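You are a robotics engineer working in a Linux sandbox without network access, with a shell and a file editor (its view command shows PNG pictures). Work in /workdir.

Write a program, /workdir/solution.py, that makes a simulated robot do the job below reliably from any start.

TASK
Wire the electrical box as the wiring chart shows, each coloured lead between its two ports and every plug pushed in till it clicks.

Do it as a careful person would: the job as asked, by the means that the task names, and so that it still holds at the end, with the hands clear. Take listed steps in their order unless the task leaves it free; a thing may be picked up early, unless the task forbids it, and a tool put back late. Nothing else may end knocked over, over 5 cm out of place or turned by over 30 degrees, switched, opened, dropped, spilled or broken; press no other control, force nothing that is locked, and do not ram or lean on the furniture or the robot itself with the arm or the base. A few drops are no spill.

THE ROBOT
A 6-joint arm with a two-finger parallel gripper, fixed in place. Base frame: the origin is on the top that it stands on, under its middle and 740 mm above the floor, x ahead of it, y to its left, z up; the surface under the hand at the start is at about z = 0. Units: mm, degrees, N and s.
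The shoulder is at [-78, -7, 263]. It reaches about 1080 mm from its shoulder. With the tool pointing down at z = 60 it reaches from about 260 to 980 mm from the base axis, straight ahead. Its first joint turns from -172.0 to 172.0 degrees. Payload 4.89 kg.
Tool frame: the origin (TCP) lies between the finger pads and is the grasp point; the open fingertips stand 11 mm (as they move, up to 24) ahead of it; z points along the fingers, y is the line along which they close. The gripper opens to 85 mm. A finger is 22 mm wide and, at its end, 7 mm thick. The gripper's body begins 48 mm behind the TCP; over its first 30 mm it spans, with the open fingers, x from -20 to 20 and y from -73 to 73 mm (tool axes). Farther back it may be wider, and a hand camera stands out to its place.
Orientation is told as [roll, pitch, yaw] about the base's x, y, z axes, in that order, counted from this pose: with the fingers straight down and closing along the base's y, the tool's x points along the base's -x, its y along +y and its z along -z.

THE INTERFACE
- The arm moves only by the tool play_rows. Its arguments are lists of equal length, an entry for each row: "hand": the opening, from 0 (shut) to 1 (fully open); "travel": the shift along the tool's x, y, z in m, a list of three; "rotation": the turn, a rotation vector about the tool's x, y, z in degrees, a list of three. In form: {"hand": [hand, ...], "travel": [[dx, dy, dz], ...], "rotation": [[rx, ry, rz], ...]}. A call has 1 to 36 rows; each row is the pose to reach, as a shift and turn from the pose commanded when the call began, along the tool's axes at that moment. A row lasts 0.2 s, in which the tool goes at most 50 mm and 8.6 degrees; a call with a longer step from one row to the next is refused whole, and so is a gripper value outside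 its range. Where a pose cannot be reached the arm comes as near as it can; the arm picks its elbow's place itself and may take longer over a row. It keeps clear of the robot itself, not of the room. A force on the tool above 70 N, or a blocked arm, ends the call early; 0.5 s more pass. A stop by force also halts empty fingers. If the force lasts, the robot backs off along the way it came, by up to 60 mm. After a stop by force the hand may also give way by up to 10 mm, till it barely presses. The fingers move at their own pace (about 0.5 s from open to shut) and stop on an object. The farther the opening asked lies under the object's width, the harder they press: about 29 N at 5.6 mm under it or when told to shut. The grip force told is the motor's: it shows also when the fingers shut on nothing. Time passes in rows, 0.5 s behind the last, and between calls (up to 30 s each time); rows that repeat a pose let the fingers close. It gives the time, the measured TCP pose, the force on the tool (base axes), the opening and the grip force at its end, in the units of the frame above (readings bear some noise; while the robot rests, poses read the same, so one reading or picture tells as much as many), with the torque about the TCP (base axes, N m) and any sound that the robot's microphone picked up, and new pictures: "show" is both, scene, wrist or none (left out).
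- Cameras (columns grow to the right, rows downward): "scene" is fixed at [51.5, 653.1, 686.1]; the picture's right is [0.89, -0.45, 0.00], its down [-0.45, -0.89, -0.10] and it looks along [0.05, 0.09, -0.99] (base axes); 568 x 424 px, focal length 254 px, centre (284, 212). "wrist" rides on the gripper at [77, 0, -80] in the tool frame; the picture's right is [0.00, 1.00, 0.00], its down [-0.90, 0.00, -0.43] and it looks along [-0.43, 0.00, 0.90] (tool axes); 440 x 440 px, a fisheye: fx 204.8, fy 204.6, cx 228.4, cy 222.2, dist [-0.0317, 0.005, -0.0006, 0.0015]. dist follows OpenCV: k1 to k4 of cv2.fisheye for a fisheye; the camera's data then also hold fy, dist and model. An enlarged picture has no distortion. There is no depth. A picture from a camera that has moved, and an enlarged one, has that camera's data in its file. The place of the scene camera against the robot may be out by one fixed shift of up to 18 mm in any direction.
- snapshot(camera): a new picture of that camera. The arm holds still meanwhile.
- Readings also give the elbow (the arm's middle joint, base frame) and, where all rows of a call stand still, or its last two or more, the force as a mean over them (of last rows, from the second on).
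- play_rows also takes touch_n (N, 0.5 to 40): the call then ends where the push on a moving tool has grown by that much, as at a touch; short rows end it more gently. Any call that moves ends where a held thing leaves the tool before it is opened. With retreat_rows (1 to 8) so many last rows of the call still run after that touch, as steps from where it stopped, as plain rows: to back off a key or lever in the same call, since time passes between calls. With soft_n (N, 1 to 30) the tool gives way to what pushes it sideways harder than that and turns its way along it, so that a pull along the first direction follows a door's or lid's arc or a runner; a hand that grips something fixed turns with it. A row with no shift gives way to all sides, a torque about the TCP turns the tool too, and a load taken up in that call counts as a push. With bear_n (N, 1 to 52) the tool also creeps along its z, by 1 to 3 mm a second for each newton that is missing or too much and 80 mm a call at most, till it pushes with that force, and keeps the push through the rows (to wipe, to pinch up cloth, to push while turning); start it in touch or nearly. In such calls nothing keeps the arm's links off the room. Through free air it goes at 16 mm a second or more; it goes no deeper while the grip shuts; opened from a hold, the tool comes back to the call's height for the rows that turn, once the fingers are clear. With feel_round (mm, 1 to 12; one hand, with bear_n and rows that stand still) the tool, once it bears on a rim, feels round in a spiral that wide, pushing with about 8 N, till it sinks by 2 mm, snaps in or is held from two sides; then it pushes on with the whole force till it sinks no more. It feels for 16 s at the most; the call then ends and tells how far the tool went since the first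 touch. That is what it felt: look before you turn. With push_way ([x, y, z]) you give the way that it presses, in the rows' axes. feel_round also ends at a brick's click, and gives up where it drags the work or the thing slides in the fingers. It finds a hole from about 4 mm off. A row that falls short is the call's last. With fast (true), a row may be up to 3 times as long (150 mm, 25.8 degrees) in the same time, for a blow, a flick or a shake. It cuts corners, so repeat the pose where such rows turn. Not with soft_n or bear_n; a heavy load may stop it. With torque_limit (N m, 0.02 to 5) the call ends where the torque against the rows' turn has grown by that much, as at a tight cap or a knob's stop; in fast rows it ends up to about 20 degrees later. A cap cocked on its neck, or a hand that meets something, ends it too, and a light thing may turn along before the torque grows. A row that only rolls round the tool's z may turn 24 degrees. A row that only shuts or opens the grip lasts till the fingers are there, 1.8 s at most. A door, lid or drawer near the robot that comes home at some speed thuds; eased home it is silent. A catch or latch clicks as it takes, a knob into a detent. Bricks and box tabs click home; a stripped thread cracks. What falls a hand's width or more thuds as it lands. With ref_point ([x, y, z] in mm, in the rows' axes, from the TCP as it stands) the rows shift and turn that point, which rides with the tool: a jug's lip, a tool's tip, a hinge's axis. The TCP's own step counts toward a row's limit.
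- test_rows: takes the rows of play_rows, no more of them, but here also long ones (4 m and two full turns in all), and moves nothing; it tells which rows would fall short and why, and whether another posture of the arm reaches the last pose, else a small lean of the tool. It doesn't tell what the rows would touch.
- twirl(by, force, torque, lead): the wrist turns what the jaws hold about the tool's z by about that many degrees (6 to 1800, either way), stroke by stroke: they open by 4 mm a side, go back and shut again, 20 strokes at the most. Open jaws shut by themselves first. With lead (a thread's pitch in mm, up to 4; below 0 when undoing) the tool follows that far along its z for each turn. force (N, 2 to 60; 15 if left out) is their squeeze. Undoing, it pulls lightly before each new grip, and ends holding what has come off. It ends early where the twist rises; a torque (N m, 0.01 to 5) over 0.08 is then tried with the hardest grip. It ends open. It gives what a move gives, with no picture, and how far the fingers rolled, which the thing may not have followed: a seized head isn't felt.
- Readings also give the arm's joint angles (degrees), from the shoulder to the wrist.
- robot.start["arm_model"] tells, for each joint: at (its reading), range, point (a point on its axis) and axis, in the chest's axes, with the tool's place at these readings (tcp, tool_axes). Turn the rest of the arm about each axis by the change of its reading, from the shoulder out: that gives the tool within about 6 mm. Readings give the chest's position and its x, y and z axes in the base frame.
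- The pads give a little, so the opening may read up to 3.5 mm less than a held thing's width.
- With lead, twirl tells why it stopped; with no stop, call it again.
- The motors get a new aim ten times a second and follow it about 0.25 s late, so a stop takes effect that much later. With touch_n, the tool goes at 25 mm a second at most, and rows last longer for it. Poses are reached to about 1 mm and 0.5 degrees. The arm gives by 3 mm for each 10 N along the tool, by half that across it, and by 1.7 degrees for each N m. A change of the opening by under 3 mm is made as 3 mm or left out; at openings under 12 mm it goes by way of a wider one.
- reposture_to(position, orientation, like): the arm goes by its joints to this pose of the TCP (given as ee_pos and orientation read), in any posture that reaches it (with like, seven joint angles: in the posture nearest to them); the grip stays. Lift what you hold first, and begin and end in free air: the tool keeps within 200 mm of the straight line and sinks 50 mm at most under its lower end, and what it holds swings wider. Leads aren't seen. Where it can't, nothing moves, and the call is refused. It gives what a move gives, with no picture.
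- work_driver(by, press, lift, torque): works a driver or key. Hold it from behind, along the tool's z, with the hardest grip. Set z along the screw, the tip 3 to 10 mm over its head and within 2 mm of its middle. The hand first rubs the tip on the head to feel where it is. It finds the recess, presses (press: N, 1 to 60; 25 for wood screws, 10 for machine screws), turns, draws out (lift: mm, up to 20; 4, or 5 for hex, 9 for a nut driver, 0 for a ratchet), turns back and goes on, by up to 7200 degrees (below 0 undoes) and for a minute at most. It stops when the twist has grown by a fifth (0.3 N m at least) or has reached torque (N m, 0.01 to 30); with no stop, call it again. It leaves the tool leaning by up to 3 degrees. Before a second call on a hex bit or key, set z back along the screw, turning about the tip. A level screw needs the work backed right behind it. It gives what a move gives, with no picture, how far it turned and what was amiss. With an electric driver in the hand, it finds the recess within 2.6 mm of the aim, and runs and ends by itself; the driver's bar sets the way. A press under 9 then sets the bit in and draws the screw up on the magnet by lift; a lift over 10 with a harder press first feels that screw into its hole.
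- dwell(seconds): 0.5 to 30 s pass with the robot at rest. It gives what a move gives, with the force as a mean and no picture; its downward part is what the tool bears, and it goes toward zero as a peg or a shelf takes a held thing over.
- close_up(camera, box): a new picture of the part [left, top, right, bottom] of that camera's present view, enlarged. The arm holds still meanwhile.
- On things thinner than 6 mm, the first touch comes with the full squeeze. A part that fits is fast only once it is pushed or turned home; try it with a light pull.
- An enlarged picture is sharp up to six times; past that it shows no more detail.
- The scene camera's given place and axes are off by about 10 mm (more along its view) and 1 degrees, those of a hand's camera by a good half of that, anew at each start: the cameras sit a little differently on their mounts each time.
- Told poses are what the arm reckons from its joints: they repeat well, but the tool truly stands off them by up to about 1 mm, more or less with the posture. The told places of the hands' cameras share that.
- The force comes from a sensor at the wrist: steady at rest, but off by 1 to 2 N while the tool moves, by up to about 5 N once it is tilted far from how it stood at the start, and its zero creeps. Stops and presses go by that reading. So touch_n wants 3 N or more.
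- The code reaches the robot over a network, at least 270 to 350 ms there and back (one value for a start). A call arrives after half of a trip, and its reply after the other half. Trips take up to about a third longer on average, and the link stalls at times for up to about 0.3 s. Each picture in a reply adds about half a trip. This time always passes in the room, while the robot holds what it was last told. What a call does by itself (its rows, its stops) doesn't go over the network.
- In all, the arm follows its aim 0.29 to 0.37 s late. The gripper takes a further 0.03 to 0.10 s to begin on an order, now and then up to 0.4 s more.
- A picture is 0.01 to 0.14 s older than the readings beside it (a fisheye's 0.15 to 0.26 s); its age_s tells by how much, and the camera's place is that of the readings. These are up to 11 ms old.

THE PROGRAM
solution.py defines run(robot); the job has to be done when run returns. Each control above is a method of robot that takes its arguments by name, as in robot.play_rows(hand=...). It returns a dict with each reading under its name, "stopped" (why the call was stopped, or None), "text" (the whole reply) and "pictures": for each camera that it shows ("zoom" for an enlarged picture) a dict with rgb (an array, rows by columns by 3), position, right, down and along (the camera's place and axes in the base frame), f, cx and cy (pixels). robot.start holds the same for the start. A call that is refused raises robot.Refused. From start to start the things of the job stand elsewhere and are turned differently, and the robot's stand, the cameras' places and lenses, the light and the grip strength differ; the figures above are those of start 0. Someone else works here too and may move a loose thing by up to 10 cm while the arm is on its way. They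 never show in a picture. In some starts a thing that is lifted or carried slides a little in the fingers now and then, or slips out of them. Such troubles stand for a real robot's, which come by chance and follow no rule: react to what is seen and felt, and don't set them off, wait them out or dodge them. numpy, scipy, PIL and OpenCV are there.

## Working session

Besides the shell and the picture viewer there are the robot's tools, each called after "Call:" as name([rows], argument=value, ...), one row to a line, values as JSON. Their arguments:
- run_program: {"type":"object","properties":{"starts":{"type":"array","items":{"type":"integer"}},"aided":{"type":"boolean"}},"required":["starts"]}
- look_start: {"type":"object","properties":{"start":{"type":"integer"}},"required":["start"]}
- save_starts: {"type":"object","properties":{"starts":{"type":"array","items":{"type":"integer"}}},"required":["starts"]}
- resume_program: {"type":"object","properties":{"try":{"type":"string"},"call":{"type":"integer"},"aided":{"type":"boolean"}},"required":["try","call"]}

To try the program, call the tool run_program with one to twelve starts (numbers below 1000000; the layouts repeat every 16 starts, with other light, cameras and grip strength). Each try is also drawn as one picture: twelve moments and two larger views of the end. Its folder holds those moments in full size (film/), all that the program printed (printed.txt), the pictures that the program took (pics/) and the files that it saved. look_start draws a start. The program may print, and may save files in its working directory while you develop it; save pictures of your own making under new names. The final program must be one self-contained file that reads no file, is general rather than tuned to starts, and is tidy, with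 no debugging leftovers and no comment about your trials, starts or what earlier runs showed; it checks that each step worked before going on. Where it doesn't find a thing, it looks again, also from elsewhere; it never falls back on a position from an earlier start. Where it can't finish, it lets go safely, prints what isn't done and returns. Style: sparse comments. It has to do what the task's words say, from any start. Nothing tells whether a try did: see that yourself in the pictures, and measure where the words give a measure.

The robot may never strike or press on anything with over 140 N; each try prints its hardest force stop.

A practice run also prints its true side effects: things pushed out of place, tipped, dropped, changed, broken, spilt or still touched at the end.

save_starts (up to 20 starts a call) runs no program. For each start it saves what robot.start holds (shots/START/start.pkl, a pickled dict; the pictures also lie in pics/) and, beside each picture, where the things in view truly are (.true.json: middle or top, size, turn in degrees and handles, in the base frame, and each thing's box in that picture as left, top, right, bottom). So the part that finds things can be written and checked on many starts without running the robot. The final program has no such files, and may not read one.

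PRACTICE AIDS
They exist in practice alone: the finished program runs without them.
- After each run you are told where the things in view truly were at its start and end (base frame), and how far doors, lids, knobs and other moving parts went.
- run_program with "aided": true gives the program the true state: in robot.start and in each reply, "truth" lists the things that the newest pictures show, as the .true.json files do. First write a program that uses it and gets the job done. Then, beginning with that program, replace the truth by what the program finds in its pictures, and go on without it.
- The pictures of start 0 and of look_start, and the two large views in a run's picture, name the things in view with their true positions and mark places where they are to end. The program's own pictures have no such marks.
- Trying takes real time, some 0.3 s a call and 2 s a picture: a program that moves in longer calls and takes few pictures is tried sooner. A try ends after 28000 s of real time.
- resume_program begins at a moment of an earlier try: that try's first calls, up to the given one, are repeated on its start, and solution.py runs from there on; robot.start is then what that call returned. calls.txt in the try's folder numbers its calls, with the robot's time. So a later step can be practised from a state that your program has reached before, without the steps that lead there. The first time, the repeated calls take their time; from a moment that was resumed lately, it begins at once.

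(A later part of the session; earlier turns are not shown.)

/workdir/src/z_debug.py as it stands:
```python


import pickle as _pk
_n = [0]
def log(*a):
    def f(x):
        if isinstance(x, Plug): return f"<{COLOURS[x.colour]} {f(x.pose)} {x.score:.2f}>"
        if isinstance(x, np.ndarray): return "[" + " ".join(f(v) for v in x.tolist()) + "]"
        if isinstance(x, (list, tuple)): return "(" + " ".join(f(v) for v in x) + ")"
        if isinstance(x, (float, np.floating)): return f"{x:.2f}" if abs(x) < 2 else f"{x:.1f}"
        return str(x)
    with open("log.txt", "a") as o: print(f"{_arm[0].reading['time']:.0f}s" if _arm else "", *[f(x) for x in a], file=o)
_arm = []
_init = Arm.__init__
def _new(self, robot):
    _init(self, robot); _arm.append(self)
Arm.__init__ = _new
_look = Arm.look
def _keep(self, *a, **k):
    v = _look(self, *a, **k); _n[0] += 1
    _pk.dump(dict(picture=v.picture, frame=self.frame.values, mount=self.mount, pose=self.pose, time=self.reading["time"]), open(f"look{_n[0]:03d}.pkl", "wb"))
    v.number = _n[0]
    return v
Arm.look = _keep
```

View /workdir/v/t.png

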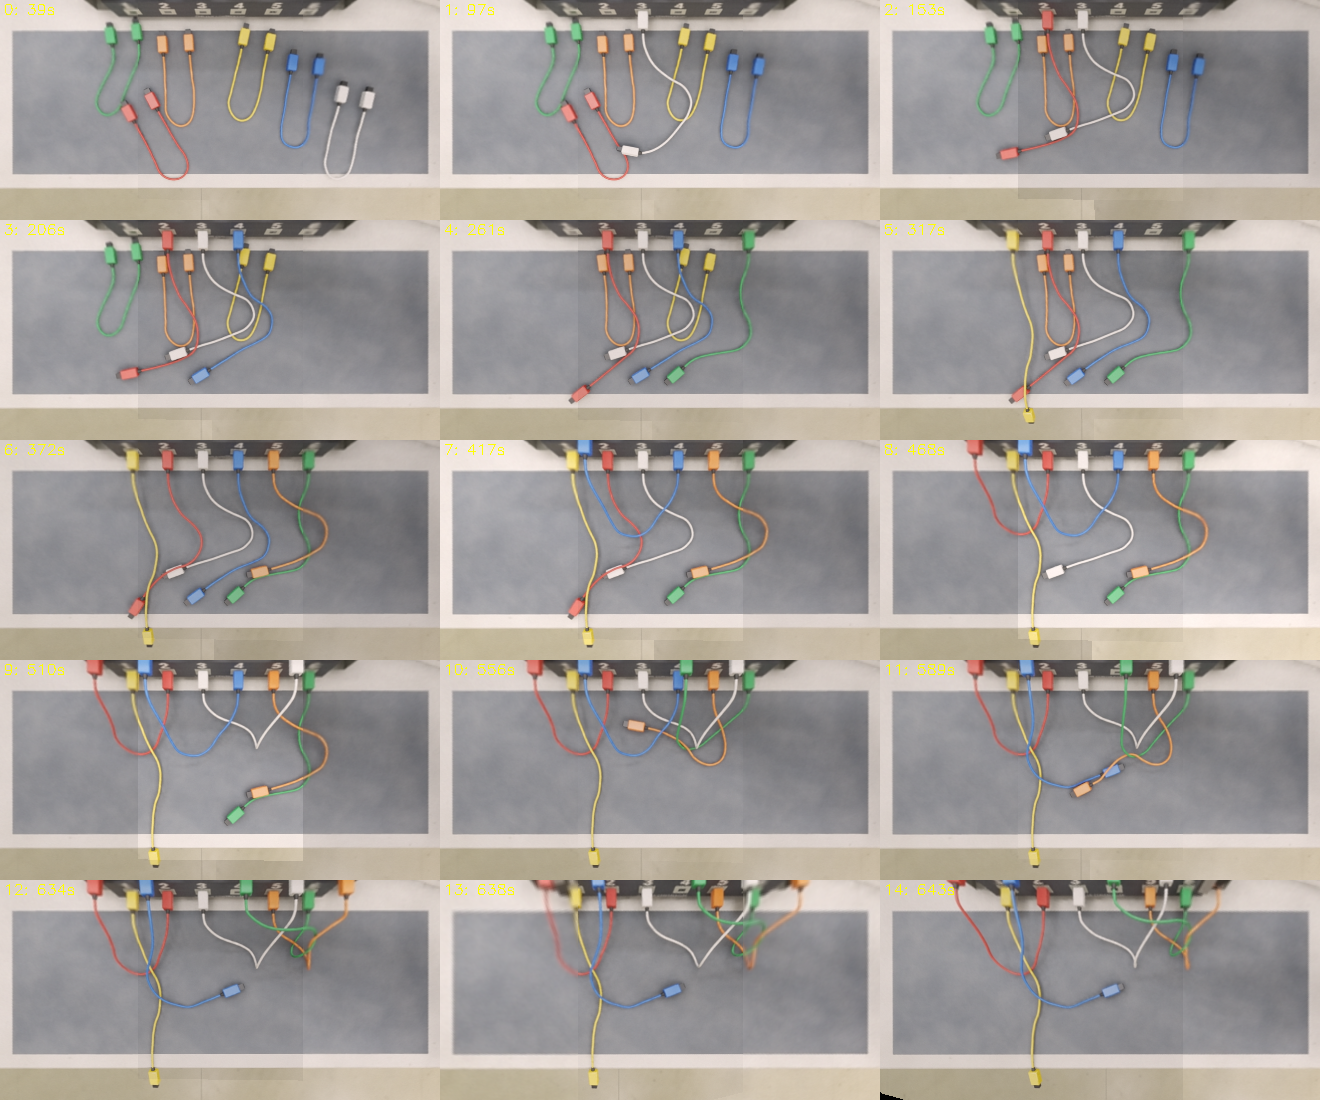

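```bash
cd /workdir && ls && wc -l src/* && cat mk.sh rep.sh && cat src/a_base.py src/b_arm.py
```

```text
ba.py
ba2.py
cal6.pkl
cal6b.pkl
dump.py
exp1.py
exp2.py
exp3.py
expc.py
lib.py
m1.py
m2.py
m3.py
matf.py
mk.sh
mont.py
off.py
pics
rep.sh
runs
shots
solution.py
src
start0
sv.py
t1.py
t2.py
t3.py
t4.py
t5.py
t6.py
t7.py
tile.py
v
  161 src/a_base.py
  234 src/b_arm.py
  133 src/c_bench.py
  220 src/d_plugs.py
   53 src/e_chart.py
  107 src/f_table.py
  386 src/g_job.py
   37 src/x_collect.py
   33 src/x_hang.py
   31 src/x_hang2.py
   34 src/x_t.py
   24 src/z_debug.py
 1453 total
cat src/[a-h]_*.py ${1:+src/$1.py} src/z_debug.py > solution.py && python3 -c "import ast;ast.parse(open('solution.py').read())" && python3 -m pyflakes solution.py 2>/dev/null | head
for r in runs/$1*; do echo "== $r: $(grep -c SEATED $r/log.txt) seated, $(grep -c STAGED $r/log.txt) staged, $(grep -c ' push' $r/log.txt) pushes, $(tail -1 $r/log.txt | cut -d' ' -f1)"; grep TROUBLE $r/log.txt | cut -c1-70 | sed 's/TROUBLE //' | head -${2:-8} | tr '\n' ';'; echo; done
"""Wires the electrical box: reads the chart, then plugs each lead into its two ports.

Work is done in a bench frame: origin on the table under the middle of the port face,
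x into the box, y to the left, z up. A pose is (x, y, z, heading, tilt, roll), in mm and degrees.
"""
import collections
import functools
import itertools
import math

import cv2
import numpy as np
from numpy.lib.stride_tricks import sliding_window_view
from scipy.optimize import least_squares, linear_sum_assignment
from scipy.spatial.transform import Rotation as Rot

COLOURS = ("red", "orange", "yellow", "green", "blue", "white")
WHITE = COLOURS.index("white")
HUES = np.array([4.0, 36.0, 54.0, 146.0, -150.0])
PORT_NAMES = ("1", "2", "3", "4", "5", "6", "COMP", "FAN", "PUMP", "VALVE", "FLOW", "ALARM")
PORTS = np.array([[0.0, pitch * (2.5 - i), z] for pitch, z in ((64, 40), (76, 106)) for i in range(6)])
MAT_HALF = (145.0, 420.0)
MAT_MIDDLE = -165.0
TABLE_EDGE = -340.0
BODY = np.array([16.0, 9.0, 7.0])
NOSE = np.array([5.0, 5.4, 3.4])
FINGER_TIP = 23.5
FINGER_HALF = 11.0
FULL_OPEN = 85.0
TILT = 35.0
DOWN = np.diag([-1.0, 1.0, -1.0])
UP = np.array([0.0, 0.0, 1.0])


class Trouble(Exception):
    """A step did not work; the caller looks again and decides anew."""


def unit(v):
    return v / np.linalg.norm(v, axis=-1, keepdims=True)


def wrap(angle):
    return (angle + 180.0) % 360.0 - 180.0


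def ahead(heading):
    return np.array([math.cos(math.radians(heading)), math.sin(math.radians(heading)), 0.0])


def turn(angles):
    """Axes (forward, left, up) for rows of (heading, tilt, roll); tilt lifts the front."""
    a = np.asarray(angles, float)
    return Rot.from_euler("ZXY", np.stack([a[..., 0], a[..., 2], -a[..., 1]], -1), degrees=True).as_matrix()


def angles_of(axes):
    heading, roll, dip = Rot.from_matrix(axes).as_euler("ZXY", degrees=True)
    return np.array([heading, -dip, roll])


def tool_axes(pose):
    return turn(np.asarray(pose, float)[..., 3:]) @ DOWN


def ramp(values, low, high):
    return np.clip((values - low) / (high - low), 0, 1)


def pose_at(point, heading=0.0, tilt=0.0, roll=0.0):
    return np.array([*point, heading, tilt, roll], float)


def shifted(pose, by):
    return np.concatenate([pose[:3] + by, pose[3:]])


def compose(pose, local):
    axes = turn(pose[3:])
    return np.concatenate([pose[:3] + axes @ local[:3], angles_of(axes @ turn(local[3:]))])


def inverse(pose):
    axes = turn(pose[3:]).T
    return np.concatenate([-axes @ pose[:3], angles_of(axes)])


def raised(pose, height):
    return shifted(pose, UP * max(0.0, height - pose[2]))


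def grid(origin, along_u, along_v, width, height):
    u, v = np.meshgrid(np.arange(width), np.arange(height))
    return np.asarray(origin, float) + u[..., None] * np.asarray(along_u) + v[..., None] * np.asarray(along_v)


def pixels(image, uv):
    """Bilinear values of an image at any array of pixel positions."""
    flat = np.ascontiguousarray(uv, np.float32).reshape(-1, 2)
    padded = np.concatenate([flat, np.zeros((-len(flat) % 512, 2), np.float32)]).reshape(-1, 512, 2)
    out = cv2.remap(image, padded, None, cv2.INTER_LINEAR, borderMode=cv2.BORDER_REPLICATE)
    return out.reshape(-1, *image.shape[2:])[:len(flat)].reshape(*uv.shape[:-1], *image.shape[2:])


class Block:
    """A box that the arm has to stay out of."""

    def __init__(self, low, high, pose=(0, 0, 0, 0, 0, 0)):
        self.low, self.high = np.array(low, float), np.array(high, float)
        self.place, self.axes = np.array(pose[:3], float), turn(pose[3:])

    def distance(self, points):
        local = (points - self.place) @ self.axes
        return np.linalg.norm(np.maximum(np.maximum(self.low - local, local - self.high), 0), axis=-1)


class Frame:
    """Where the bench lies in the robot's base frame."""

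    def __init__(self, x=0.0, y=0.0, z=0.0, heading=0.0):
        self.values = np.array([x, y, z, heading], float)
        self.origin = self.values[:3]
        self.axes = turn([heading, 0, 0])


class View:
    """A picture with its camera, in a given frame and with a correction of the camera's mount."""

    def __init__(self, picture, frame, mount=None):
        self.picture = picture
        self.rgb = picture.get("rgb")
        axes = np.stack([picture["right"], picture["down"], picture["along"]], 1).astype(float)
        place = np.array(picture["position"], float)
        if mount is not None:
            place = place + axes @ mount[:3]
            axes = axes @ Rot.from_rotvec(mount[3:], degrees=True).as_matrix()
        self.place = frame.axes.T @ (place - frame.origin)
        self.axes = frame.axes.T @ axes
        self.focal = np.array([picture["f"], picture.get("fy", picture["f"])], float)
        self.centre = np.array([picture["cx"], picture["cy"]], float)
        self.dist = picture["dist"] if picture.get("model") == "fisheye" else None

    def project(self, points):
        p = (np.asarray(points, float) - self.place) @ self.axes
        if self.dist is None:
            return self.centre + self.focal * p[..., :2] / np.maximum(p[..., 2:], 1.0)
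        radius = np.linalg.norm(p[..., :2], axis=-1, keepdims=True) + 1e-9
        angle = np.arctan2(radius, p[..., 2:])
        bent = angle * np.polyval([*self.dist[::-1], 1.0], angle ** 2)
        return self.centre + self.focal * p[..., :2] * bent / radius

    def sees(self, points, margin=2.0):
        uv = self.project(points)
        size = np.array(self.rgb.shape[1::-1])
        seen = np.all((uv > margin) & (uv < size - 1 - margin), -1) & ((points - self.place) @ self.axes[:, 2] > 20)
        if self.dist is not None:
            seen &= np.linalg.norm(uv - self.centre, axis=-1) < 0.48 * size[0]
        return seen

    def sample(self, points, image=None):
        return pixels(self.rgb if image is None else image, self.project(points))


# ---------------------------------------------------------------- the arm

HOME = np.array([-170.0, 0.0, 220.0, 0.0, 10.0, 0.0])


def hand_spheres(opening):
    """Rows of (x, y, z, radius) in tool axes that cover the hand behind the pads."""
    half = opening / 2
    rows = [(0, 0, -78, 24), (0, 0, -115, 40), (0, 0, -150, 40), (0, 0, -190, 42),
            (84, 0, -92, 24), (55, 0, -115, 10), (-43, 0, -98, 18), (-43, 0, -116, 18)]
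    for side, x in itertools.product((-1, 1), (-8, 8)):
        rows += [(0.5 * x, side * (half + 7), -2, 8), (x, side * (half + 12), -20, 12),
                 (x, side * (half + 24), -27, 11), (x, side * (half / 2 + 39), -48, 12),
                 (x, side * (half / 4 + 55), -70, 13), (x, side * 28, -76, 14)]
    return np.array(rows, float)


class Arm:
    """Moves the tool along checked paths and takes pictures with the wrist camera."""

    def __init__(self, robot):
        self.robot = robot
        self.reading = robot.start
        self.frame = Frame()
        self.mount = np.zeros(6)
        self.opening = min(FULL_OPEN, robot.start["grip_width"])
        self.aim = self.measured()
        self.heard = ""
        self.solids = []
        self.lens = {k: v for k, v in robot.start["pictures"]["wrist"].items() if k != "rgb"}
        self.size = robot.start["pictures"]["wrist"]["rgb"].shape[0]
        camera = View(self.lens, self.frame)
        self.camera_place = self.aim[1].T @ (camera.place - self.aim[0])
        self.camera_axes = self.aim[1].T @ camera.axes
        self._measure_links(robot.start)

    def _measure_links(self, start):
        model = start["arm_model"]
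        base, shoulder, _, elbow, wrist1, wrist2, flange = np.array(model["point"]) + start["chest position"]
        side, tool = np.array(model["axis"][1]), np.array(model["axis"][6])
        wrist3 = flange - tool * ((flange - wrist2) @ tool)
        self.base = base
        self.upper = np.linalg.norm(np.cross(elbow - shoulder, side))
        self.fore = np.linalg.norm(np.cross(wrist1 - elbow, side))
        self.offsets = [(p - base) @ side for p in (shoulder, elbow, wrist3)]
        self.wrist = np.linalg.norm(wrist3 - wrist2)
        self.tool = np.linalg.norm(np.array(model["tcp"]) + start["chest position"] - wrist3)
        self.ranges = np.array(model["range"], float)

    def measured(self):
        angles = Rot.from_euler("xyz", self.reading["orientation"], degrees=True)
        return np.array(self.reading["ee_pos"], float), angles.as_matrix() @ DOWN

    def to_base(self, poses):
        return np.asarray(poses)[..., :3] @ self.frame.axes.T + self.frame.origin, self.frame.axes @ tool_axes(poses)

    def to_bench(self, place, axes):
        return self.unwound(np.concatenate([self.frame.axes.T @ (place - self.frame.origin),
                                            angles_of(self.frame.axes.T @ axes @ DOWN)]))

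    @property
    def pose(self):
        return self.to_bench(*self.measured())

    @property
    def width(self):
        return self.reading["grip_width"]

    @property
    def force(self):
        return self.frame.axes.T @ np.array(self.reading.get("mean force", self.reading["ft_force"]), float)

    def solve(self, poses):
        """Inverse kinematics in the start's posture: joint angles and spheres along the links."""
        place, axes = self.to_base(np.atleast_2d(poses))
        along = axes[:, :, 2]
        wrist3 = place - self.tool * along
        out = wrist3 - self.base
        swing = np.arctan2(out[:, 1], out[:, 0]) - np.arcsin(np.clip(self.offsets[2] / np.hypot(*out[:, :2].T), -1, 1))
        radial = np.stack([np.cos(swing), np.sin(swing), 0 * swing], 1)
        side = np.cross(UP, radial)
        link = unit(np.cross(along, side))
        wrist2 = wrist3 - self.wrist * link
        reach, rise = np.sum((wrist2 - self.base) * radial, 1), wrist2[:, 2] - self.base[2]
        cosine = (reach ** 2 + rise ** 2 - self.upper ** 2 - self.fore ** 2) / (2 * self.upper * self.fore)
        bend = np.arccos(np.clip(cosine, -1, 1))
        lean = np.arctan2(reach, rise) - np.arctan2(self.fore * np.sin(bend), self.upper + self.fore * np.cos(bend))
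        roll = np.arctan2(np.sum(along * np.cross(link, -axes[:, :, 0]), 1), np.sum(link * -axes[:, :, 0], 1))
        elbow = self.base + self.upper * (radial * np.sin(lean)[:, None] + UP * np.cos(lean)[:, None])
        wrist1 = wrist2 - side * (self.offsets[2] - self.offsets[1])
        centres = [wrist3, wrist3 - 15 * along, wrist2, wrist2 - 15 * link, wrist1, wrist1 - 15 * side,
                   (wrist1 + wrist2) / 2] + [wrist1 + t * (elbow - wrist1) for t in (0.15, 0.3, 0.45, 0.6)]
        centres = (np.stack(centres, 1) - self.frame.origin) @ self.frame.axes
        return np.degrees(np.stack([swing, lean, bend, roll], 1)), centres

    def unwound(self, pose):
        """The same pose, with its heading counted so that the last joint stays within its range."""
        pose = np.array(pose, float)
        swing, _, _, roll = self.solve(pose)[0][0]
        straight = swing - roll - self.frame.values[3]
        pose[3] = straight + wrap(pose[3] - straight)
        return pose

    def within_joints(self, poses):
        joints = self.solve(poses)[0]
        limits = self.ranges[[0, 1, 3, 6]] + [[2, -2], [2, -2], [10, 0], [2, -2]]
        return bool(np.all(joints > limits[:, 0]) and np.all(joints < limits[:, 1]))

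    def clearance(self, poses, opening, tips=False, table=True):
        """The least distance of the links and the hand, with or without its fingertips, from solids and table."""
        poses = np.atleast_2d(poses)
        links, hand = self.solve(poses)[1], hand_spheres(opening)
        if tips:
            hand = np.concatenate([hand, [(x, y * (opening / 2 + 3), z, 6) for x in (-6, 6) for y in (-1, 1) for z in (8, 18)]])
        centres = np.concatenate([poses[:, None, :3] + hand[:, :3] @ tool_axes(poses).transpose(0, 2, 1), links], 1)
        radii = np.concatenate([hand[:, 3], np.full(links.shape[1], 58.0)])
        gaps = [solid.distance(centres) for solid in self.solids] + [centres[..., 2] + 1e3 * (not table)]
        return float(np.min(np.array(gaps) - radii))

    def line(self, start, poses, step, swing=7.0, ease=1):
        """Rows through the poses; a running mean over so many rows eases the ends and the corners."""
        points = np.array([start] + [self.unwound(p) for p in poses])
        change = np.diff(points, axis=0)
        cost = np.maximum(np.linalg.norm(change[:, :3], axis=1) / step, np.linalg.norm(change[:, 3:], axis=1) / swing)
        knots = np.concatenate([[0], np.cumsum(cost + 1e-6)])
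        count = math.ceil(knots[-1])
        ease = ease if count > 2 else 1
        at = np.arange(2 - ease, count + ease) / count * knots[-1]
        return np.stack([np.convolve(np.interp(at, knots, column), np.ones(ease) / ease, "valid") for column in points.T], 1)

    def _relative(self, rows, opening):
        place, axes = self.to_base(rows)
        return dict(hand=[float(np.clip(opening / FULL_OPEN, 0, 1))] * len(rows),
                    travel=((place - self.aim[0]) @ self.aim[1] / 1000).tolist(),
                    rotation=Rot.from_matrix(self.aim[1].T @ axes).as_rotvec(degrees=True).tolist())

    def reaches(self, poses):
        """Asks the robot whether it can go through the poses without meeting itself."""
        if not self.within_joints(poses):
            return False
        rows = [self.to_bench(*self.aim)]
        for pose in poses:
            change = self.unwound(pose) - rows[-1]
            parts = 1 + int(abs(change[3]) // 80)
            rows += [rows[-1] + change * (k + 1) / parts for k in range(parts)]
        try:
            return "fall short" not in self.robot.test_rows(**self._relative(np.array(rows[1:]), self.opening))["text"]
        except self.robot.Refused:
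            return False

    def route(self, goal, opening, then=(), heights=(150, 230, 90, 300)):
        """A clear way to a pose over the leads, from where further poses can be reached too; or None."""
        start = self.to_bench(*self.aim)
        margin = min(12.0, self.clearance([start, goal], opening, True) - 1.0)
        if not self.within_joints([goal, *then]) or self.clearance(goal, opening, True) < 5:
            return None
        ways = [[raised(start, height), raised(goal, height), goal] for height in heights]
        ways.insert(0 if np.linalg.norm(goal[:3] - start[:3]) < 60 else 1, [goal])
        ways += [[raised(start, 150), HOME, raised(goal, 150), goal], [HOME, goal]]
        clear = (way for way in ways if self.clearance(self.line(start, way, 15.0), opening, True) > margin)
        return next((way for way in itertools.islice(clear, 4) if self.reaches([*way, *then])), None)

    def travel(self, goal, opening, **options):
        way = self.route(goal, opening, **options)
        return way is not None and not self.follow(way, opening=opening, rest=2)

    def _play(self, rows, **options):
        self.reading = self.robot.play_rows(**self._relative(rows, self.opening), **options)
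        text = self.reading["text"]
        self.heard += " ".join(line for line in text.splitlines() if line.startswith("heard"))
        stopped = self.reading["stopped"] or ("out of reach" if "out of reach" in text else None)
        self.aim = self.measured() if stopped or "bear_n" in options else self.to_base(rows[-1])
        return stopped

    def follow(self, poses, step=45.0, ease=2, opening=None, rest=0, **options):
        """Goes through the poses; returns why it was stopped, or None."""
        if opening is not None:
            self.opening = opening
        rows = self.line(self.to_bench(*self.aim), poses, step, ease=ease)
        rows = np.concatenate([rows, np.repeat(rows[-1:], rest, 0)])
        while len(rows):
            count = min(36, len(rows))
            while abs(rows[count - 1, 3] - rows[0, 3]) > 140:
                count -= 1
            stopped = self._play(rows[:count], **options)
            if stopped:
                return stopped
            rows = rows[count:]
        return None

    def go(self, poses, **options):
        stopped = self.follow(poses, **options)
        if stopped:
            raise Trouble(stopped)

    def settle(self, pose, tolerance=0.35):
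        """Takes out what is left between the tool and a pose that it has just been sent to."""
        for _ in range(2):
            error = self.pose - self.unwound(pose)
            if np.linalg.norm(error[:3]) < tolerance and np.abs(error[3:]).max() < 0.4:
                break
            self.aim = self.measured()
            self.go([pose], rest=2)

    def grip(self, opening):
        self.opening = opening
        self._play(np.repeat([self.to_bench(*self.aim)], 3, 0))

    def press(self, way, force, rows=5, **options):
        """Stands still and bears with the force along a way given in the bench frame."""
        way = self.aim[1].T @ self.frame.axes @ way
        return self._play(np.repeat([self.to_bench(*self.aim)], rows, 0), bear_n=force, push_way=way.tolist(), **options)

    def camera(self, pose=None):
        """The wrist camera at a pose, without a picture."""
        place, axes = self.measured() if pose is None else self.to_base(pose)
        right, down, along = (axes @ self.camera_axes).T
        lens = dict(self.lens, position=place + axes @ self.camera_place, right=right, down=down, along=along)
        return View(lens, self.frame, self.mount)

    def snapshot(self):
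        return View(self.robot.snapshot(camera="wrist")["pictures"]["wrist"], self.frame, self.mount)

    def look(self, points, margin=4.0):
        """An enlarged wrist picture that takes in the points; the arm is at rest and free."""
        uv = self.camera().project(points).reshape(-1, 2)
        low, high = uv.min(0), uv.max(0)
        half = float(np.clip((high - low).max() / 2 + margin, self.size / 12, self.size * 0.3))
        u, v = np.clip((low + high) / 2, half, self.size - half)
        reply = self.robot.close_up(camera="wrist", box=[int(u - half), int(v - half), int(u + half), int(v + half)])
        self.aim = self.measured()
        return View(reply["pictures"]["zoom"], self.frame, self.mount)
```

```bash
cd /workdir && cat src/f_table.py src/z_debug.py
```

```text
# ---------------------------------------------------------------- the leads on the table, and where to take hold

MAP = grid([TABLE_EDGE, -480, 3], [1, 0, 0], [0, 1, 0], 340, 960)
NEAR = grid([-45, -30, 0], [1, 0, 0], [0, 1, 0], 91, 61)
GRASP_OPENING = 28.0


def band(points, width):
    """The cells of the map along a line through points on the table."""
    cells = np.zeros(MAP.shape[:2], np.uint8)
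    cv2.polylines(cells, [(np.array(points)[:, :2] - MAP[0, 0, :2]).round().astype(np.int32)], False, 1, width)
    return cells > 0


class Table:
    """The loose plugs, and a map of the cords, from pictures taken at one place above the mat."""

    def __init__(self, sights, spans, wanted, seated, solids, doubt):
        self.sights = sights
        found = [plug for sight, (low, high) in zip(sights, spans) for colour in np.flatnonzero(wanted)
                 for plug in find_plugs(sight, colour, (TABLE_EDGE + 5, low), (70, high), seated, solids)]
        found = [plug for plug in distinct(found) if plug.score > (0.6 if plug.colour == WHITE else 0.4)]
        found.sort(key=lambda plug: doubt(plug) - plug.score)
        self.plugs = [plug for colour, count in enumerate(wanted) for plug in [p for p in found if p.colour == colour][:count]]
        self.masks = np.max([sight.leads(MAP) for sight in sights], 0) > 0.5

    def sight_of(self, plug):
        return min(self.sights, key=lambda sight: np.linalg.norm(sight.view.project(plug.place) - len(sight.light) / 2))

    def others(self, plug):
        return [other for other in self.plugs if np.linalg.norm(other.place - plug.place) > 14]

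    def partner(self, plug):
        return next((other for other in self.others(plug) if other.colour == plug.colour), None)

    def crossings(self, colour):
        """How often other leads lie over this one."""
        own = self.masks[colour].copy()
        for plug in self.plugs:
            if plug.colour == colour:
                own |= band(plug.points([[-12, 0, 0], [-27, 0, 0]]), 5)
        own = own.astype(np.uint8)
        others = cv2.dilate(np.delete(self.masks, colour, 0).any(0).astype(np.uint8), np.ones((5, 5)))
        _, pieces, stats, _ = cv2.connectedComponentsWithStats(own)
        joined = cv2.connectedComponents(own | others)[1]
        groups = [joined[pieces == k][0] for k in np.flatnonzero(stats[:, 4] > 30)[1:]]
        return len(groups) - len(set(groups))

    def litter(self, colours, points, width):
        """The area of these leads, in square centimetres, along a line on the table."""
        return float(self.masks[:, band(points, width)][list(colours)].any(0).sum()) / 100


class Grasp:
    """A way to take a plug: the tool's lean, its turn, how far forward, and how high the fingertips stay."""

    def __init__(self, tilt, roll, flip, along, low):
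        self.lean, self.along, self.low = (flip, tilt, roll), along, low
        self.cost = abs(tilt - TILT) / 40 + abs(roll) / 15 + flip / 400 + abs(along + 1.5) / 16 + low / 20

    def local(self, plug, level=False):
        """The tool in the plug's axes; with level, as it is once the pads have squared the plug up."""
        flip, tilt, roll = self.lean
        pose = pose_at((0, 0, 0), flip, tilt, 0 if level else roll)
        across, closing, along = tool_axes(pose).T
        height = self.low + FINGER_HALF * abs(across[2]) + 18 * abs(closing[2]) - plug.half_height
        return shifted(pose, [self.along, 0, height] + 0.1 * tilt * ahead(flip) - FINGER_TIP * along)

    def pose(self, plug):
        """The tool on the bench, raised where a fingertip would meet the table."""
        pose = compose(plug.upright, self.local(plug))
        across, closing, along = tool_axes(pose).T
        lowest = pose[2] + FINGER_TIP * along[2] - FINGER_HALF * abs(across[2]) - 18 * abs(closing[2])
        return shifted(pose, UP * max(0.0, 1.0 - lowest))

    def obstruction(self, plug, around):
        """How much lies where the fingers would come down and close."""
        cords, bodies, cover = around
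        pose = self.local(plug, True)
        across, _, along = tool_axes(pose).T
        x, y = NEAR[..., 0], np.abs(NEAR[..., 1])

        def under(height):
            offset = np.stack([x, 0 * x, 0 * x + height - plug.half_height], -1) - pose[:3]
            return (np.abs(offset @ across) < FINGER_HALF + 1.5) & (offset @ along < FINGER_TIP + 0.5)
        swept = (y > plug.half_width) & (y < GRASP_OPENING / 2 + 9)
        low, high = under(4.2) * (self.low < 4.2), under(8) | under(13)
        return float(np.sum(swept * (cords * (low / 12 + high / 250) + bodies * high / 8) + cover * high / 15))


GRASPS = [Grasp(tilt, 0, 0, along, low) for tilt in (35, 29, 41) for along in (-1.5, -6) for low in (1.5, 5.2)]
GRASPS += [Grasp(*values) for values in itertools.product((15, 0, -15, -30), (0, -10, 10, -20, 20), (0, 180), (0, -13, 13), (1.5, 5.2))]


def surroundings(plug, sight, others):
    """Maps round a plug, in its axes: cords beside it, other plugs beside it, and cords over it."""
    ground = plug.place * [1, 1, 0] + NEAR @ turn([plug.heading, 0, 0]).T
    cords = sight.leads(ground + 3 * UP, [plug]).max(0)
    bodies = cv2.morphologyEx(sight.leads(ground + 11 * UP, [plug]).max(0), cv2.MORPH_OPEN, np.ones((10, 10)))
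    for other in others:
        local = (ground + other.place[2] * UP - other.place) @ other.axes
        bodies = np.maximum(bodies, (np.abs(local[..., 0] - 2) < 24) & (np.abs(local[..., 1]) < BODY[1]))
    on_top = sight.leads(ground + (plug.place[2] + plug.half_height + 2) * UP)
    strange = np.delete(on_top, plug.colour, 0).max(0) * (on_top[plug.colour] < 0.3)
    return cords, bodies, cv2.erode(strange, np.ones((2, 2))) * (np.abs(NEAR[..., 0]) < 15) * (np.abs(NEAR[..., 1]) < 6)


import pickle as _pk
_n = [0]
def log(*a):
    def f(x):
        if isinstance(x, Plug): return f"<{COLOURS[x.colour]} {f(x.pose)} {x.score:.2f}>"
        if isinstance(x, np.ndarray): return "[" + " ".join(f(v) for v in x.tolist()) + "]"
        if isinstance(x, (list, tuple)): return "(" + " ".join(f(v) for v in x) + ")"
        if isinstance(x, (float, np.floating)): return f"{x:.2f}" if abs(x) < 2 else f"{x:.1f}"
        return str(x)
    with open("log.txt", "a") as o: print(f"{_arm[0].reading['time']:.0f}s" if _arm else "", *[f(x) for x in a], file=o)
_arm = []
_init = Arm.__init__
def _new(self, robot):
    _init(self, robot); _arm.append(self)
Arm.__init__ = _new
_look = Arm.look
def _keep(self, *a, **k):
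    v = _look(self, *a, **k); _n[0] += 1
    _pk.dump(dict(picture=v.picture, frame=self.frame.values, mount=self.mount, pose=self.pose, time=self.reading["time"]), open(f"look{_n[0]:03d}.pkl", "wb"))
    v.number = _n[0]
    return v
Arm.look = _keep
```

```bash
cd /workdir && cat src/g_job.py
```

```text
# ---------------------------------------------------------------- holding a plug

SEATED = -16.5
LINED_UP = -44.0


def plug_at(port, depth):
    return pose_at(PORTS[port] + [depth, 0, 0])


class Hand:
    """Takes plugs, carries them and pushes them home. The grip is the tool's pose in the held plug's axes."""

    def __init__(self, arm, tint):
        self.arm, self.tint = arm, tint
        self.held = self.grip = self.way_out = None
        self.rolls = itertools.cycle((52.0, -52.0))

    def look(self, points, margin=4.0):
        return Sight(self.arm.look(points, margin), self.tint)

    @property
    def plug_pose(self):
        return compose(self.arm.pose, inverse(self.grip))

    def approach(self, pose):
        """The offset from which the open hand can come to a pose, from above or along its fingers; or None."""
        if self.arm.clearance(pose, GRASP_OPENING) < 4:
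            return None
        for offset in (45 * UP, -45 * tool_axes(pose)[:, 2]):
            poses = [shifted(pose, share * offset) for share in np.linspace(0, 1, 6)]
            if self.arm.within_joints(poses) and self.arm.clearance(poses, GRASP_OPENING, True, False) > 3:
                return offset
        return None

    def suits(self, port, grip):
        """Whether the hand, with this grip, can push a plug home."""
        pose = compose(plug_at(port, SEATED), grip)
        across, _, along = tool_axes(pose).T
        front = pose[0] + FINGER_TIP * along[0] + FINGER_HALF * abs(across[0])
        return front < -1.5 and abs(wrap(pose[3])) < 20 and self.arm.within_joints(pose) and self.arm.clearance(pose, 18) > 4

    def close_on(self, plug, grasp, offset):
        """Comes down on a plug from the offset and grips it."""
        arm, pose = self.arm, grasp.pose(plug)
        arm.go([shifted(pose, 0.4 * offset)], step=15)
        arm.go([pose], step=5, touch_n=6)
        arm.grip(0)
        log("width", arm.width, arm.pose - arm.unwound(pose), arm.force)
        if not 12 < arm.width < 24:
            raise Trouble("the fingers did not close on the plug")
        lift = pose[2] - compose(plug.upright, grasp.local(plug))[2]
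        self.held, self.grip, self.way_out = plug, shifted(grasp.local(plug, True), lift * UP), offset

    @property
    def holds_flat(self):
        return abs(self.arm.width - 2 * BODY[1]) < 0.65

    def move(self, poses, **options):
        """Moves the held plug through poses of its own; returns why it was stopped, or None."""
        stopped = self.arm.follow([compose(pose, self.grip) for pose in poses], **options)
        if self.arm.width < 10:
            self.grip = None
            raise Trouble("the plug slipped out")
        return stopped

    def carry(self, ways):
        """Lifts the plug out and takes the first clear way, a list of legs (poses, step, ease)."""
        arm = self.arm
        out = shifted(self.plug_pose, 0.7 * self.way_out)
        for way in ways:
            poses = [compose(pose, self.grip) for pose in [out] + [pose for leg in way for pose in leg[0]]]
            if arm.within_joints(poses) and arm.clearance(arm.line(poses[0], poses[1:], 15.0), 18) > 4 and arm.reaches(poses):
                log("carry", *[pose[:4] for leg in way for pose in leg[0]])
                for leg, step, ease in [([out], 15, 2), *way]:
                    stopped = self.move(leg, step=step, ease=ease)
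                    if stopped:
                        raise Trouble(stopped)
                return
        raise Trouble("there is no way to carry the plug")

    def check_grip(self):
        """Sees how the plug sits in the fingers; returns how far that moved its nose."""
        expected = Plug(self.held.colour, self.plug_pose)
        sight = self.look(expected.points(CORNERS * [24, 16, 16]))
        rest = expected.pose, np.array([2, 0.5, 1, 1, 2, 1])
        fits = [fit_plug(Plug(expected.colour, expected.pose + [0, 0, 0, 0, tilt, 0]), [sight],
                         (spread, 0.4, spread, 0.5, 2 * spread, 0.5), (2.0, 1.0, 0.5, 0.3), rest)
                for tilt, spread in ((0, 1.0), (-10, 4.0), (10, 4.0))]
        seen = max(fits, key=lambda fit: fit.score)
        log("held", sight.view.number, seen.pose - expected.pose, [f.score for f in fits], self.arm.width)
        if seen.score < 0.2:
            raise Trouble("the plug was not seen in the fingers")
        self.grip = compose(inverse(seen.pose), self.arm.pose)
        return np.linalg.norm((seen.points([26, 0, 0]) - expected.points([26, 0, 0]))[1:])

    def push_home(self, port):
        """Pushes the held plug in; true if it clicked."""
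        arm = self.arm
        arm.heard = ""
        self.move([plug_at(port, SEATED + 3.5)], step=2.5, touch_n=13, rest=1)
        log("push", self.plug_pose[0], arm.force, arm.heard)
        if self.plug_pose[0] > SEATED - 6:
            arm.press([1, 0, 0], 28)
            log("press", self.plug_pose[0], arm.force, arm.heard)
        return "snap" in arm.heard

    def insert(self, port):
        self.move([plug_at(port, LINED_UP)], rest=2)
        for offset in ((0, 0), (0, 0), (0, 0.9), (0, -0.9), (0.9, 0), (-0.9, 0)):
            for _ in range(3):
                moved = self.check_grip()
                if not self.suits(port, self.grip):
                    raise Trouble("the plug has slid too far in the fingers")
                self.grip = shifted(self.grip, [0, *offset])
                near = plug_at(port, LINED_UP + 10 * (moved < 2))
                self.move([near], step=8, rest=2)
                if moved < 2:
                    break
            self.arm.settle(compose(near, self.grip))
            if self.push_home(port):
                self.release()
                return
            self.move([plug_at(port, LINED_UP)], step=6, rest=2)
        raise Trouble("the plug did not go in")

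    def release(self):
        """Opens the fingers where they are and draws them back."""
        arm = self.arm
        arm.grip(max(GRASP_OPENING, arm.width + 6))
        self.grip = None
        pose = arm.to_bench(*arm.aim)
        arm.follow([shifted(pose, -45 * tool_axes(pose)[:, 2])], step=15, rest=1)

    def lay_down(self, place):
        """Sets the held plug on the table; one that is held by its wide faces is rolled over."""
        pose = pose_at([*place[:2], BODY[2] + 0.5], place[3])
        if self.arm.width < 16:
            poses = (pose_at([*place[:2], 22], place[3], 0, next(self.rolls)) for _ in range(2))
            pose = next((p for p in poses if self.arm.reaches([compose(p, self.grip)])), pose)
        while self.arm.clearance(compose(pose, self.grip), GRASP_OPENING) < 4 and pose[2] < 60:
            pose[2] += 2
        self.move([shifted(pose, 12 * UP)], step=15)
        self.move([pose], step=4, touch_n=4)
        self.release()

    def let_go(self):
        """Lays down what is still held, in the open, and draws the hand back."""
        if self.grip is not None and self.arm.width > 10:
            now = self.plug_pose
            place = now if now[2] < 25 else pose_at((np.clip(now[0], -250, -170), now[1], 30), now[3])
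            try:
                self.move([pose_at((*place[:2], now[2]), now[3]), place], step=25)
                self.lay_down(place)
                return
            except Trouble:
                pass
        self.release()


# ---------------------------------------------------------------- the job

HANG = 390.0
SURVEY_POSES = np.array([(-93, 0, 350, 0, 0, 0), (-130, 90, 330, 15, 0, 0), (-130, -90, 300, -15, 0, 0)], float)
UNREACHABLE = 30.0


class Job:
    def __init__(self, arm):
        self.arm = arm
        self.seated = {}
        self.failures = collections.Counter()
        self.chance = np.random.default_rng(0)
        find_box(arm)
        self.far = -np.sign((arm.frame.axes.T @ -arm.frame.origin)[1])
        self.rise(0)
        self.hand = Hand(arm, neutral_tint(arm.look(GROUND)))
        self.wiring = read_chart(arm, self.hand.tint)
        self.furniture = list(arm.solids)
        log("chart", self.wiring.ravel(), arm.solids[-1].place)

    def open_ports(self, colour):
        return [port for port in self.wiring[colour] if port not in self.seated]

    def anchor(self, colour):
        """Where the cord of a lead leaves its one seated plug, or None."""
        return next((PORTS[port] + [-40, 0, 0] for port in self.wiring[colour] if port in self.seated), None)

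    def note(self, port, colour):
        """Records the colour seated in a port, or with None that the port is empty."""
        self.seated.pop(port, None)
        if colour is not None:
            self.seated[port] = Plug(colour, plug_at(port, SEATED))
        self.arm.solids = self.furniture + [Block((-21, -8, -6), (16, 8, 6), plug.pose) for plug in self.seated.values()]

    @staticmethod
    def spot(plug):
        return (plug.colour, *np.round(plug.place[:2] / 25))

    def rise(self, vantage):
        if not any(self.arm.travel(pose, GRASP_OPENING) for pose in np.roll(SURVEY_POSES, -vantage, 0)):
            raise Trouble("there is no way to a place above the mat")

    def survey(self, vantage):
        self.rise(vantage)
        reach = 470 if vantage == 0 else 540
        spans = [(135, reach), (-165, 165), (-reach, -135)]
        sights = [self.hand.look(np.array([[x, y, 0] for x in (TABLE_EDGE, 50) for y in span])) for span in spans]
        wanted = [len(self.open_ports(colour)) for colour in range(len(COLOURS))]
        self.table = Table(sights, spans, wanted, list(self.seated.values()), self.furniture,
                           lambda plug: 0.15 * self.failures[self.spot(plug)])
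        log("survey", sights[0].view.number, *self.table.plugs)

    def curl(self, plug):
        """The side to which the cord bends from this plug: 1 for its left, -1 for its right."""
        other = self.table.partner(plug)
        return self.far if other is None else math.copysign(1, (other.place - plug.place) @ plug.axes[:, 1])

    def lanes(self, plug, port, side):
        """How far from the box a lead's loose end can be laid, curling to one side: (cost, x), best first."""
        y, options = PORTS[port, 1], []
        strangers = [colour for colour in range(len(COLOURS)) if colour != plug.colour]
        loose = [colour for colour in strangers if self.anchor(colour) is None]
        for x in (-195, -225, -255):
            cord = [(-40, y), (-150, y - 20 * side), (x, y + 10 * side), (x, y + 60 * side)]
            cost = (0.3 * self.table.litter(strangers, [(x, y + 75 * side), (x, y + 105 * side)], 50)
                    + 0.6 * self.table.litter(loose, cord, 20) + abs(x + 235) / 80 + 2.5 * (side != self.far))
            reach = np.array(MAP[band(cord, 2)])
            cost += sum(1.5 * ramp(np.linalg.norm(reach - other.place, axis=1).min(), 50, 25)
                        for other in self.table.plugs if other.colour != plug.colour)
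            options.append((cost, x))
        return sorted(options)

    def direct(self, plug, grasp, port):
        """Whether a grasp serves to push the plug home, with no long way round for the wrist."""
        swing = self.arm.unwound(grasp.pose(plug))[3] - self.arm.unwound(plug_at(port, SEATED))[3]
        return not plug.on_side and grasp.lean[1] > 25 and abs(swing) < 225 and self.hand.suits(port, grasp.local(plug, True))

    def grasps(self, plug, sight, port):
        """The clear grasps of a plug as (cost, grasp, approach), best first; needing a second pick costs more."""
        around = surroundings(plug, sight, self.table.others(plug))
        costs = np.array([grasp.cost + grasp.obstruction(plug, around) + 2.0 * (grasp.lean[1] < 25 or not self.direct(plug, grasp, port))
                          for grasp in GRASPS])
        costs += self.failures[self.spot(plug)] * self.chance.uniform(0, 2, len(costs))
        for k in np.argsort(costs)[:150]:
            offset = self.hand.approach(GRASPS[k].pose(plug))
            if offset is not None:
                yield costs[k], GRASPS[k], offset

    def choose(self):
        """The next plug and its port. The lower row comes first, since plugs above would be in the hand's way."""
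        lower = [port for port in range(6) if port not in self.seated]
        options = []
        for plug in self.table.plugs:
            port = self.open_ports(plug.colour)[0]
            if lower and port not in lower:
                continue
            cost = next(self.grasps(plug, self.table.sight_of(plug), port), (UNREACHABLE,))[0] + 3 * max(0, 0.8 - plug.score)
            cost += 1.5 * self.table.crossings(plug.colour) + self.failures[plug.colour] + 3.0 * self.failures[self.spot(plug)]
            if self.anchor(plug.colour) is None:
                side = self.curl(plug)
                cost += self.lanes(plug, port, side)[0][0]
                cost += 0.4 * sum(0 < side * (PORTS[other, 1] - PORTS[port, 1]) < 130 for other in lower)
            options.append((cost, plug, port))
        log("costs", [(COLOURS[p.colour], c, self.table.crossings(p.colour)) for c, p, _ in options])
        return min(options, key=lambda option: option[0], default=(0, None, None))[1:]

    def examine(self, plug):
        """Looks at a plug from nearby."""
        inward = unit(np.array([-170, 0, 0]) - plug.place * [1, 1, 0] + 1e-3)
        views = itertools.product((0, 60, 120), (plug.heading, 0), (130, 190))
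        if not any(self.arm.travel(pose_at(plug.place + inward * aside + UP * height - ahead(heading) * 10, heading, 10), GRASP_OPENING)
                   for aside, heading, height in views):
            raise Trouble("there is no way to look at the plug")
        sight = self.hand.look(plug.place + CORNERS * [58, 58, 0])
        found = find_plugs(sight, plug.colour, plug.place[:2] - 25, plug.place[:2] + 25, list(self.seated.values()), self.furniture)
        found = [p for p in found if p.score > (0.7 if p.colour == WHITE else 0.45)]
        log("examine", sight.view.number, *found)
        if not found:
            raise Trouble("the plug is not where it was")
        return settle_plug(max(found, key=lambda p: p.score - np.linalg.norm(p.place - plug.place) / 60), [sight]), sight

    def pick(self, plug, port):
        """Takes hold of a plug; true if the hold serves to push it home."""
        plug, sight = self.examine(plug)
        refused = set()
        for cost, grasp, offset in self.grasps(plug, sight, port):
            pose = grasp.pose(plug)
            if grasp.lean not in refused and self.arm.travel(shifted(pose, offset), GRASP_OPENING, then=[pose]):
                break
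            refused.add(grasp.lean)
        else:
            raise Trouble("no grasp reaches the plug")
        nearer = self.hand.look(plug.place + CORNERS * [30, 30, 7])
        again = settle_plug(plug, [sight, nearer])
        log("grasp", nearer.view.number, again, plug, cost, grasp.lean, grasp.along, grasp.low, offset)
        if again.score < 0.65 * plug.score or np.linalg.norm(again.place - plug.place) > 8:
            raise Trouble("the plug has been moved")
        if self.hand.approach(grasp.pose(again)) is None:
            raise Trouble("the plug lies otherwise than it seemed")
        self.hand.close_on(again, grasp, offset)
        return self.hand.holds_flat and grasp.lean[1] > 25 and self.hand.suits(port, self.hand.grip)

    def hanging_ways(self, plug, port):
        """Ways that lift a loose lead clear, slowly lest it swing, and lay its other end flat behind the lane of the port."""
        side, y = self.curl(plug), PORTS[port, 1]
        below = (self.table.partner(plug) or plug).place
        for (inward, height), (_, x), turned in itertools.product(((0.0, HANG), (0.3, HANG), (0.6, HANG - 30)),
                                                                  self.lanes(plug, port, side), (60, 90, 30)):
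            lift = pose_at((np.clip(below[0] + 30, -190, -90), below[1] * (1 - inward), 280), self.hand.held.upright[3] * (1 - inward))
            top = pose_at(np.array([x, y + side * 100 * (1 - inward), height]) + 45 * ahead(side * turned), side * turned)
            down = [shifted(top, -50 * UP), pose_at((x + 25, y, 170), 0.8 * top[3]), pose_at((-100, y, 70)), plug_at(port, LINED_UP)]
            yield [([lift], 30, 3), ([raised(lift, height)], 8, 2), ([top], 35, 5), (down, 25, 5)]

    def low_ways(self, goal):
        """Ways to a place in front of the box that keep a plugged cord slack."""
        now, anchor = self.hand.plug_pose, self.anchor(self.hand.held.colour)
        toward = ((goal[:3] if anchor is None else anchor + [-110, 0, 0]) - now[:3]) * [1, 1, 0]
        height = max(goal[2] + 40, 80)
        for share, back in ((0.3, 0), (0.7, 0), (0.3, 40), (0.9, 60)):
            start = pose_at([*(now[:2] + share * toward[:2] - [back, 0]), min(height, 100)], now[3])
            yield [([start, pose_at((min(goal[0], -120), goal[1], height), goal[3]),
                     shifted(goal, [-35 * (goal[2] > 30), 0, 15]), goal], 30, 3)]

    def free_places(self, port):
        """Places with little else on them, from which the held plug can be taken for its port; best first."""
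        plug, anchor, places = self.hand.held, self.anchor(self.hand.held.colour), []
        strangers = [colour for colour in range(len(COLOURS)) if colour != plug.colour]
        facing = wrap(plug.heading)
        for x, y, heading in itertools.product(range(-100, -261, -30), range(-280, 281, 20), {round(facing), np.clip(round(facing), -45, 45)}):
            place = pose_at((x, y, 30), heading)
            if anchor is None or 120 < np.linalg.norm(place[:3] - 25 * ahead(heading) - anchor) < 210:
                cost = np.linalg.norm(place[:2] - plug.place[:2]) / 120 + abs(heading - facing) / 120
                places.append((cost + (abs(x + 130) / 100 if anchor is None else abs(x + 220) / 100), place))
        places = [(cost + 0.4 * self.table.litter(strangers, [place[:3] - 20 * ahead(place[3]), place[:3] + 10 * ahead(place[3])], 65), place)
                  for cost, place in sorted(places, key=lambda pair: pair[0])[:150]]
        for _, place in sorted(places, key=lambda pair: pair[0]):
            there = Plug(plug.colour, shifted(place, (BODY[2] - 30) * UP))
            poses = [shifted(GRASPS[0].pose(there), [0, 25 * side, 0]) for side in (-1, 1)]
            if self.direct(there, GRASPS[0], port) and all(self.hand.approach(pose) is not None for pose in poses) and self.arm.reaches(poses):
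                yield place

    def transfer(self, plug, port):
        """Plugs a plug in; one that cannot be held for that is first laid where it can."""
        hand = self.hand
        if self.pick(plug, port):
            hand.carry(self.hanging_ways(plug, port) if self.anchor(plug.colour) is None else self.low_ways(plug_at(port, LINED_UP)))
            hand.insert(port)
            self.note(port, plug.colour)
            log("SEATED", port)
        else:
            self.failures[self.spot(plug)] += 1
            hand.carry(way for place in itertools.islice(self.free_places(port), 6) for way in self.low_ways(place))
            hand.lay_down(hand.plug_pose)
            log("STAGED")

    def work(self):
        vantage = 0
        for _ in range(24):
            if len(self.seated) == len(PORTS):
                return
            plug = None
            try:
                self.survey(vantage)
                plug, port = self.choose()
                vantage = 0 if plug is not None else vantage + 1
                if vantage > 2:
                    return
                if plug is not None:
                    log("next", plug, port)
                    self.transfer(plug, port)
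            except Trouble as trouble:
                log("TROUBLE", trouble)
                if plug is not None:
                    self.failures.update([plug.colour, self.spot(plug)])
                self.hand.let_go()


def run(robot):
    arm = Arm(robot)
    job = Job(arm)
    job.work()
    job.survey(0)
    print("seated", len(job.seated))
```

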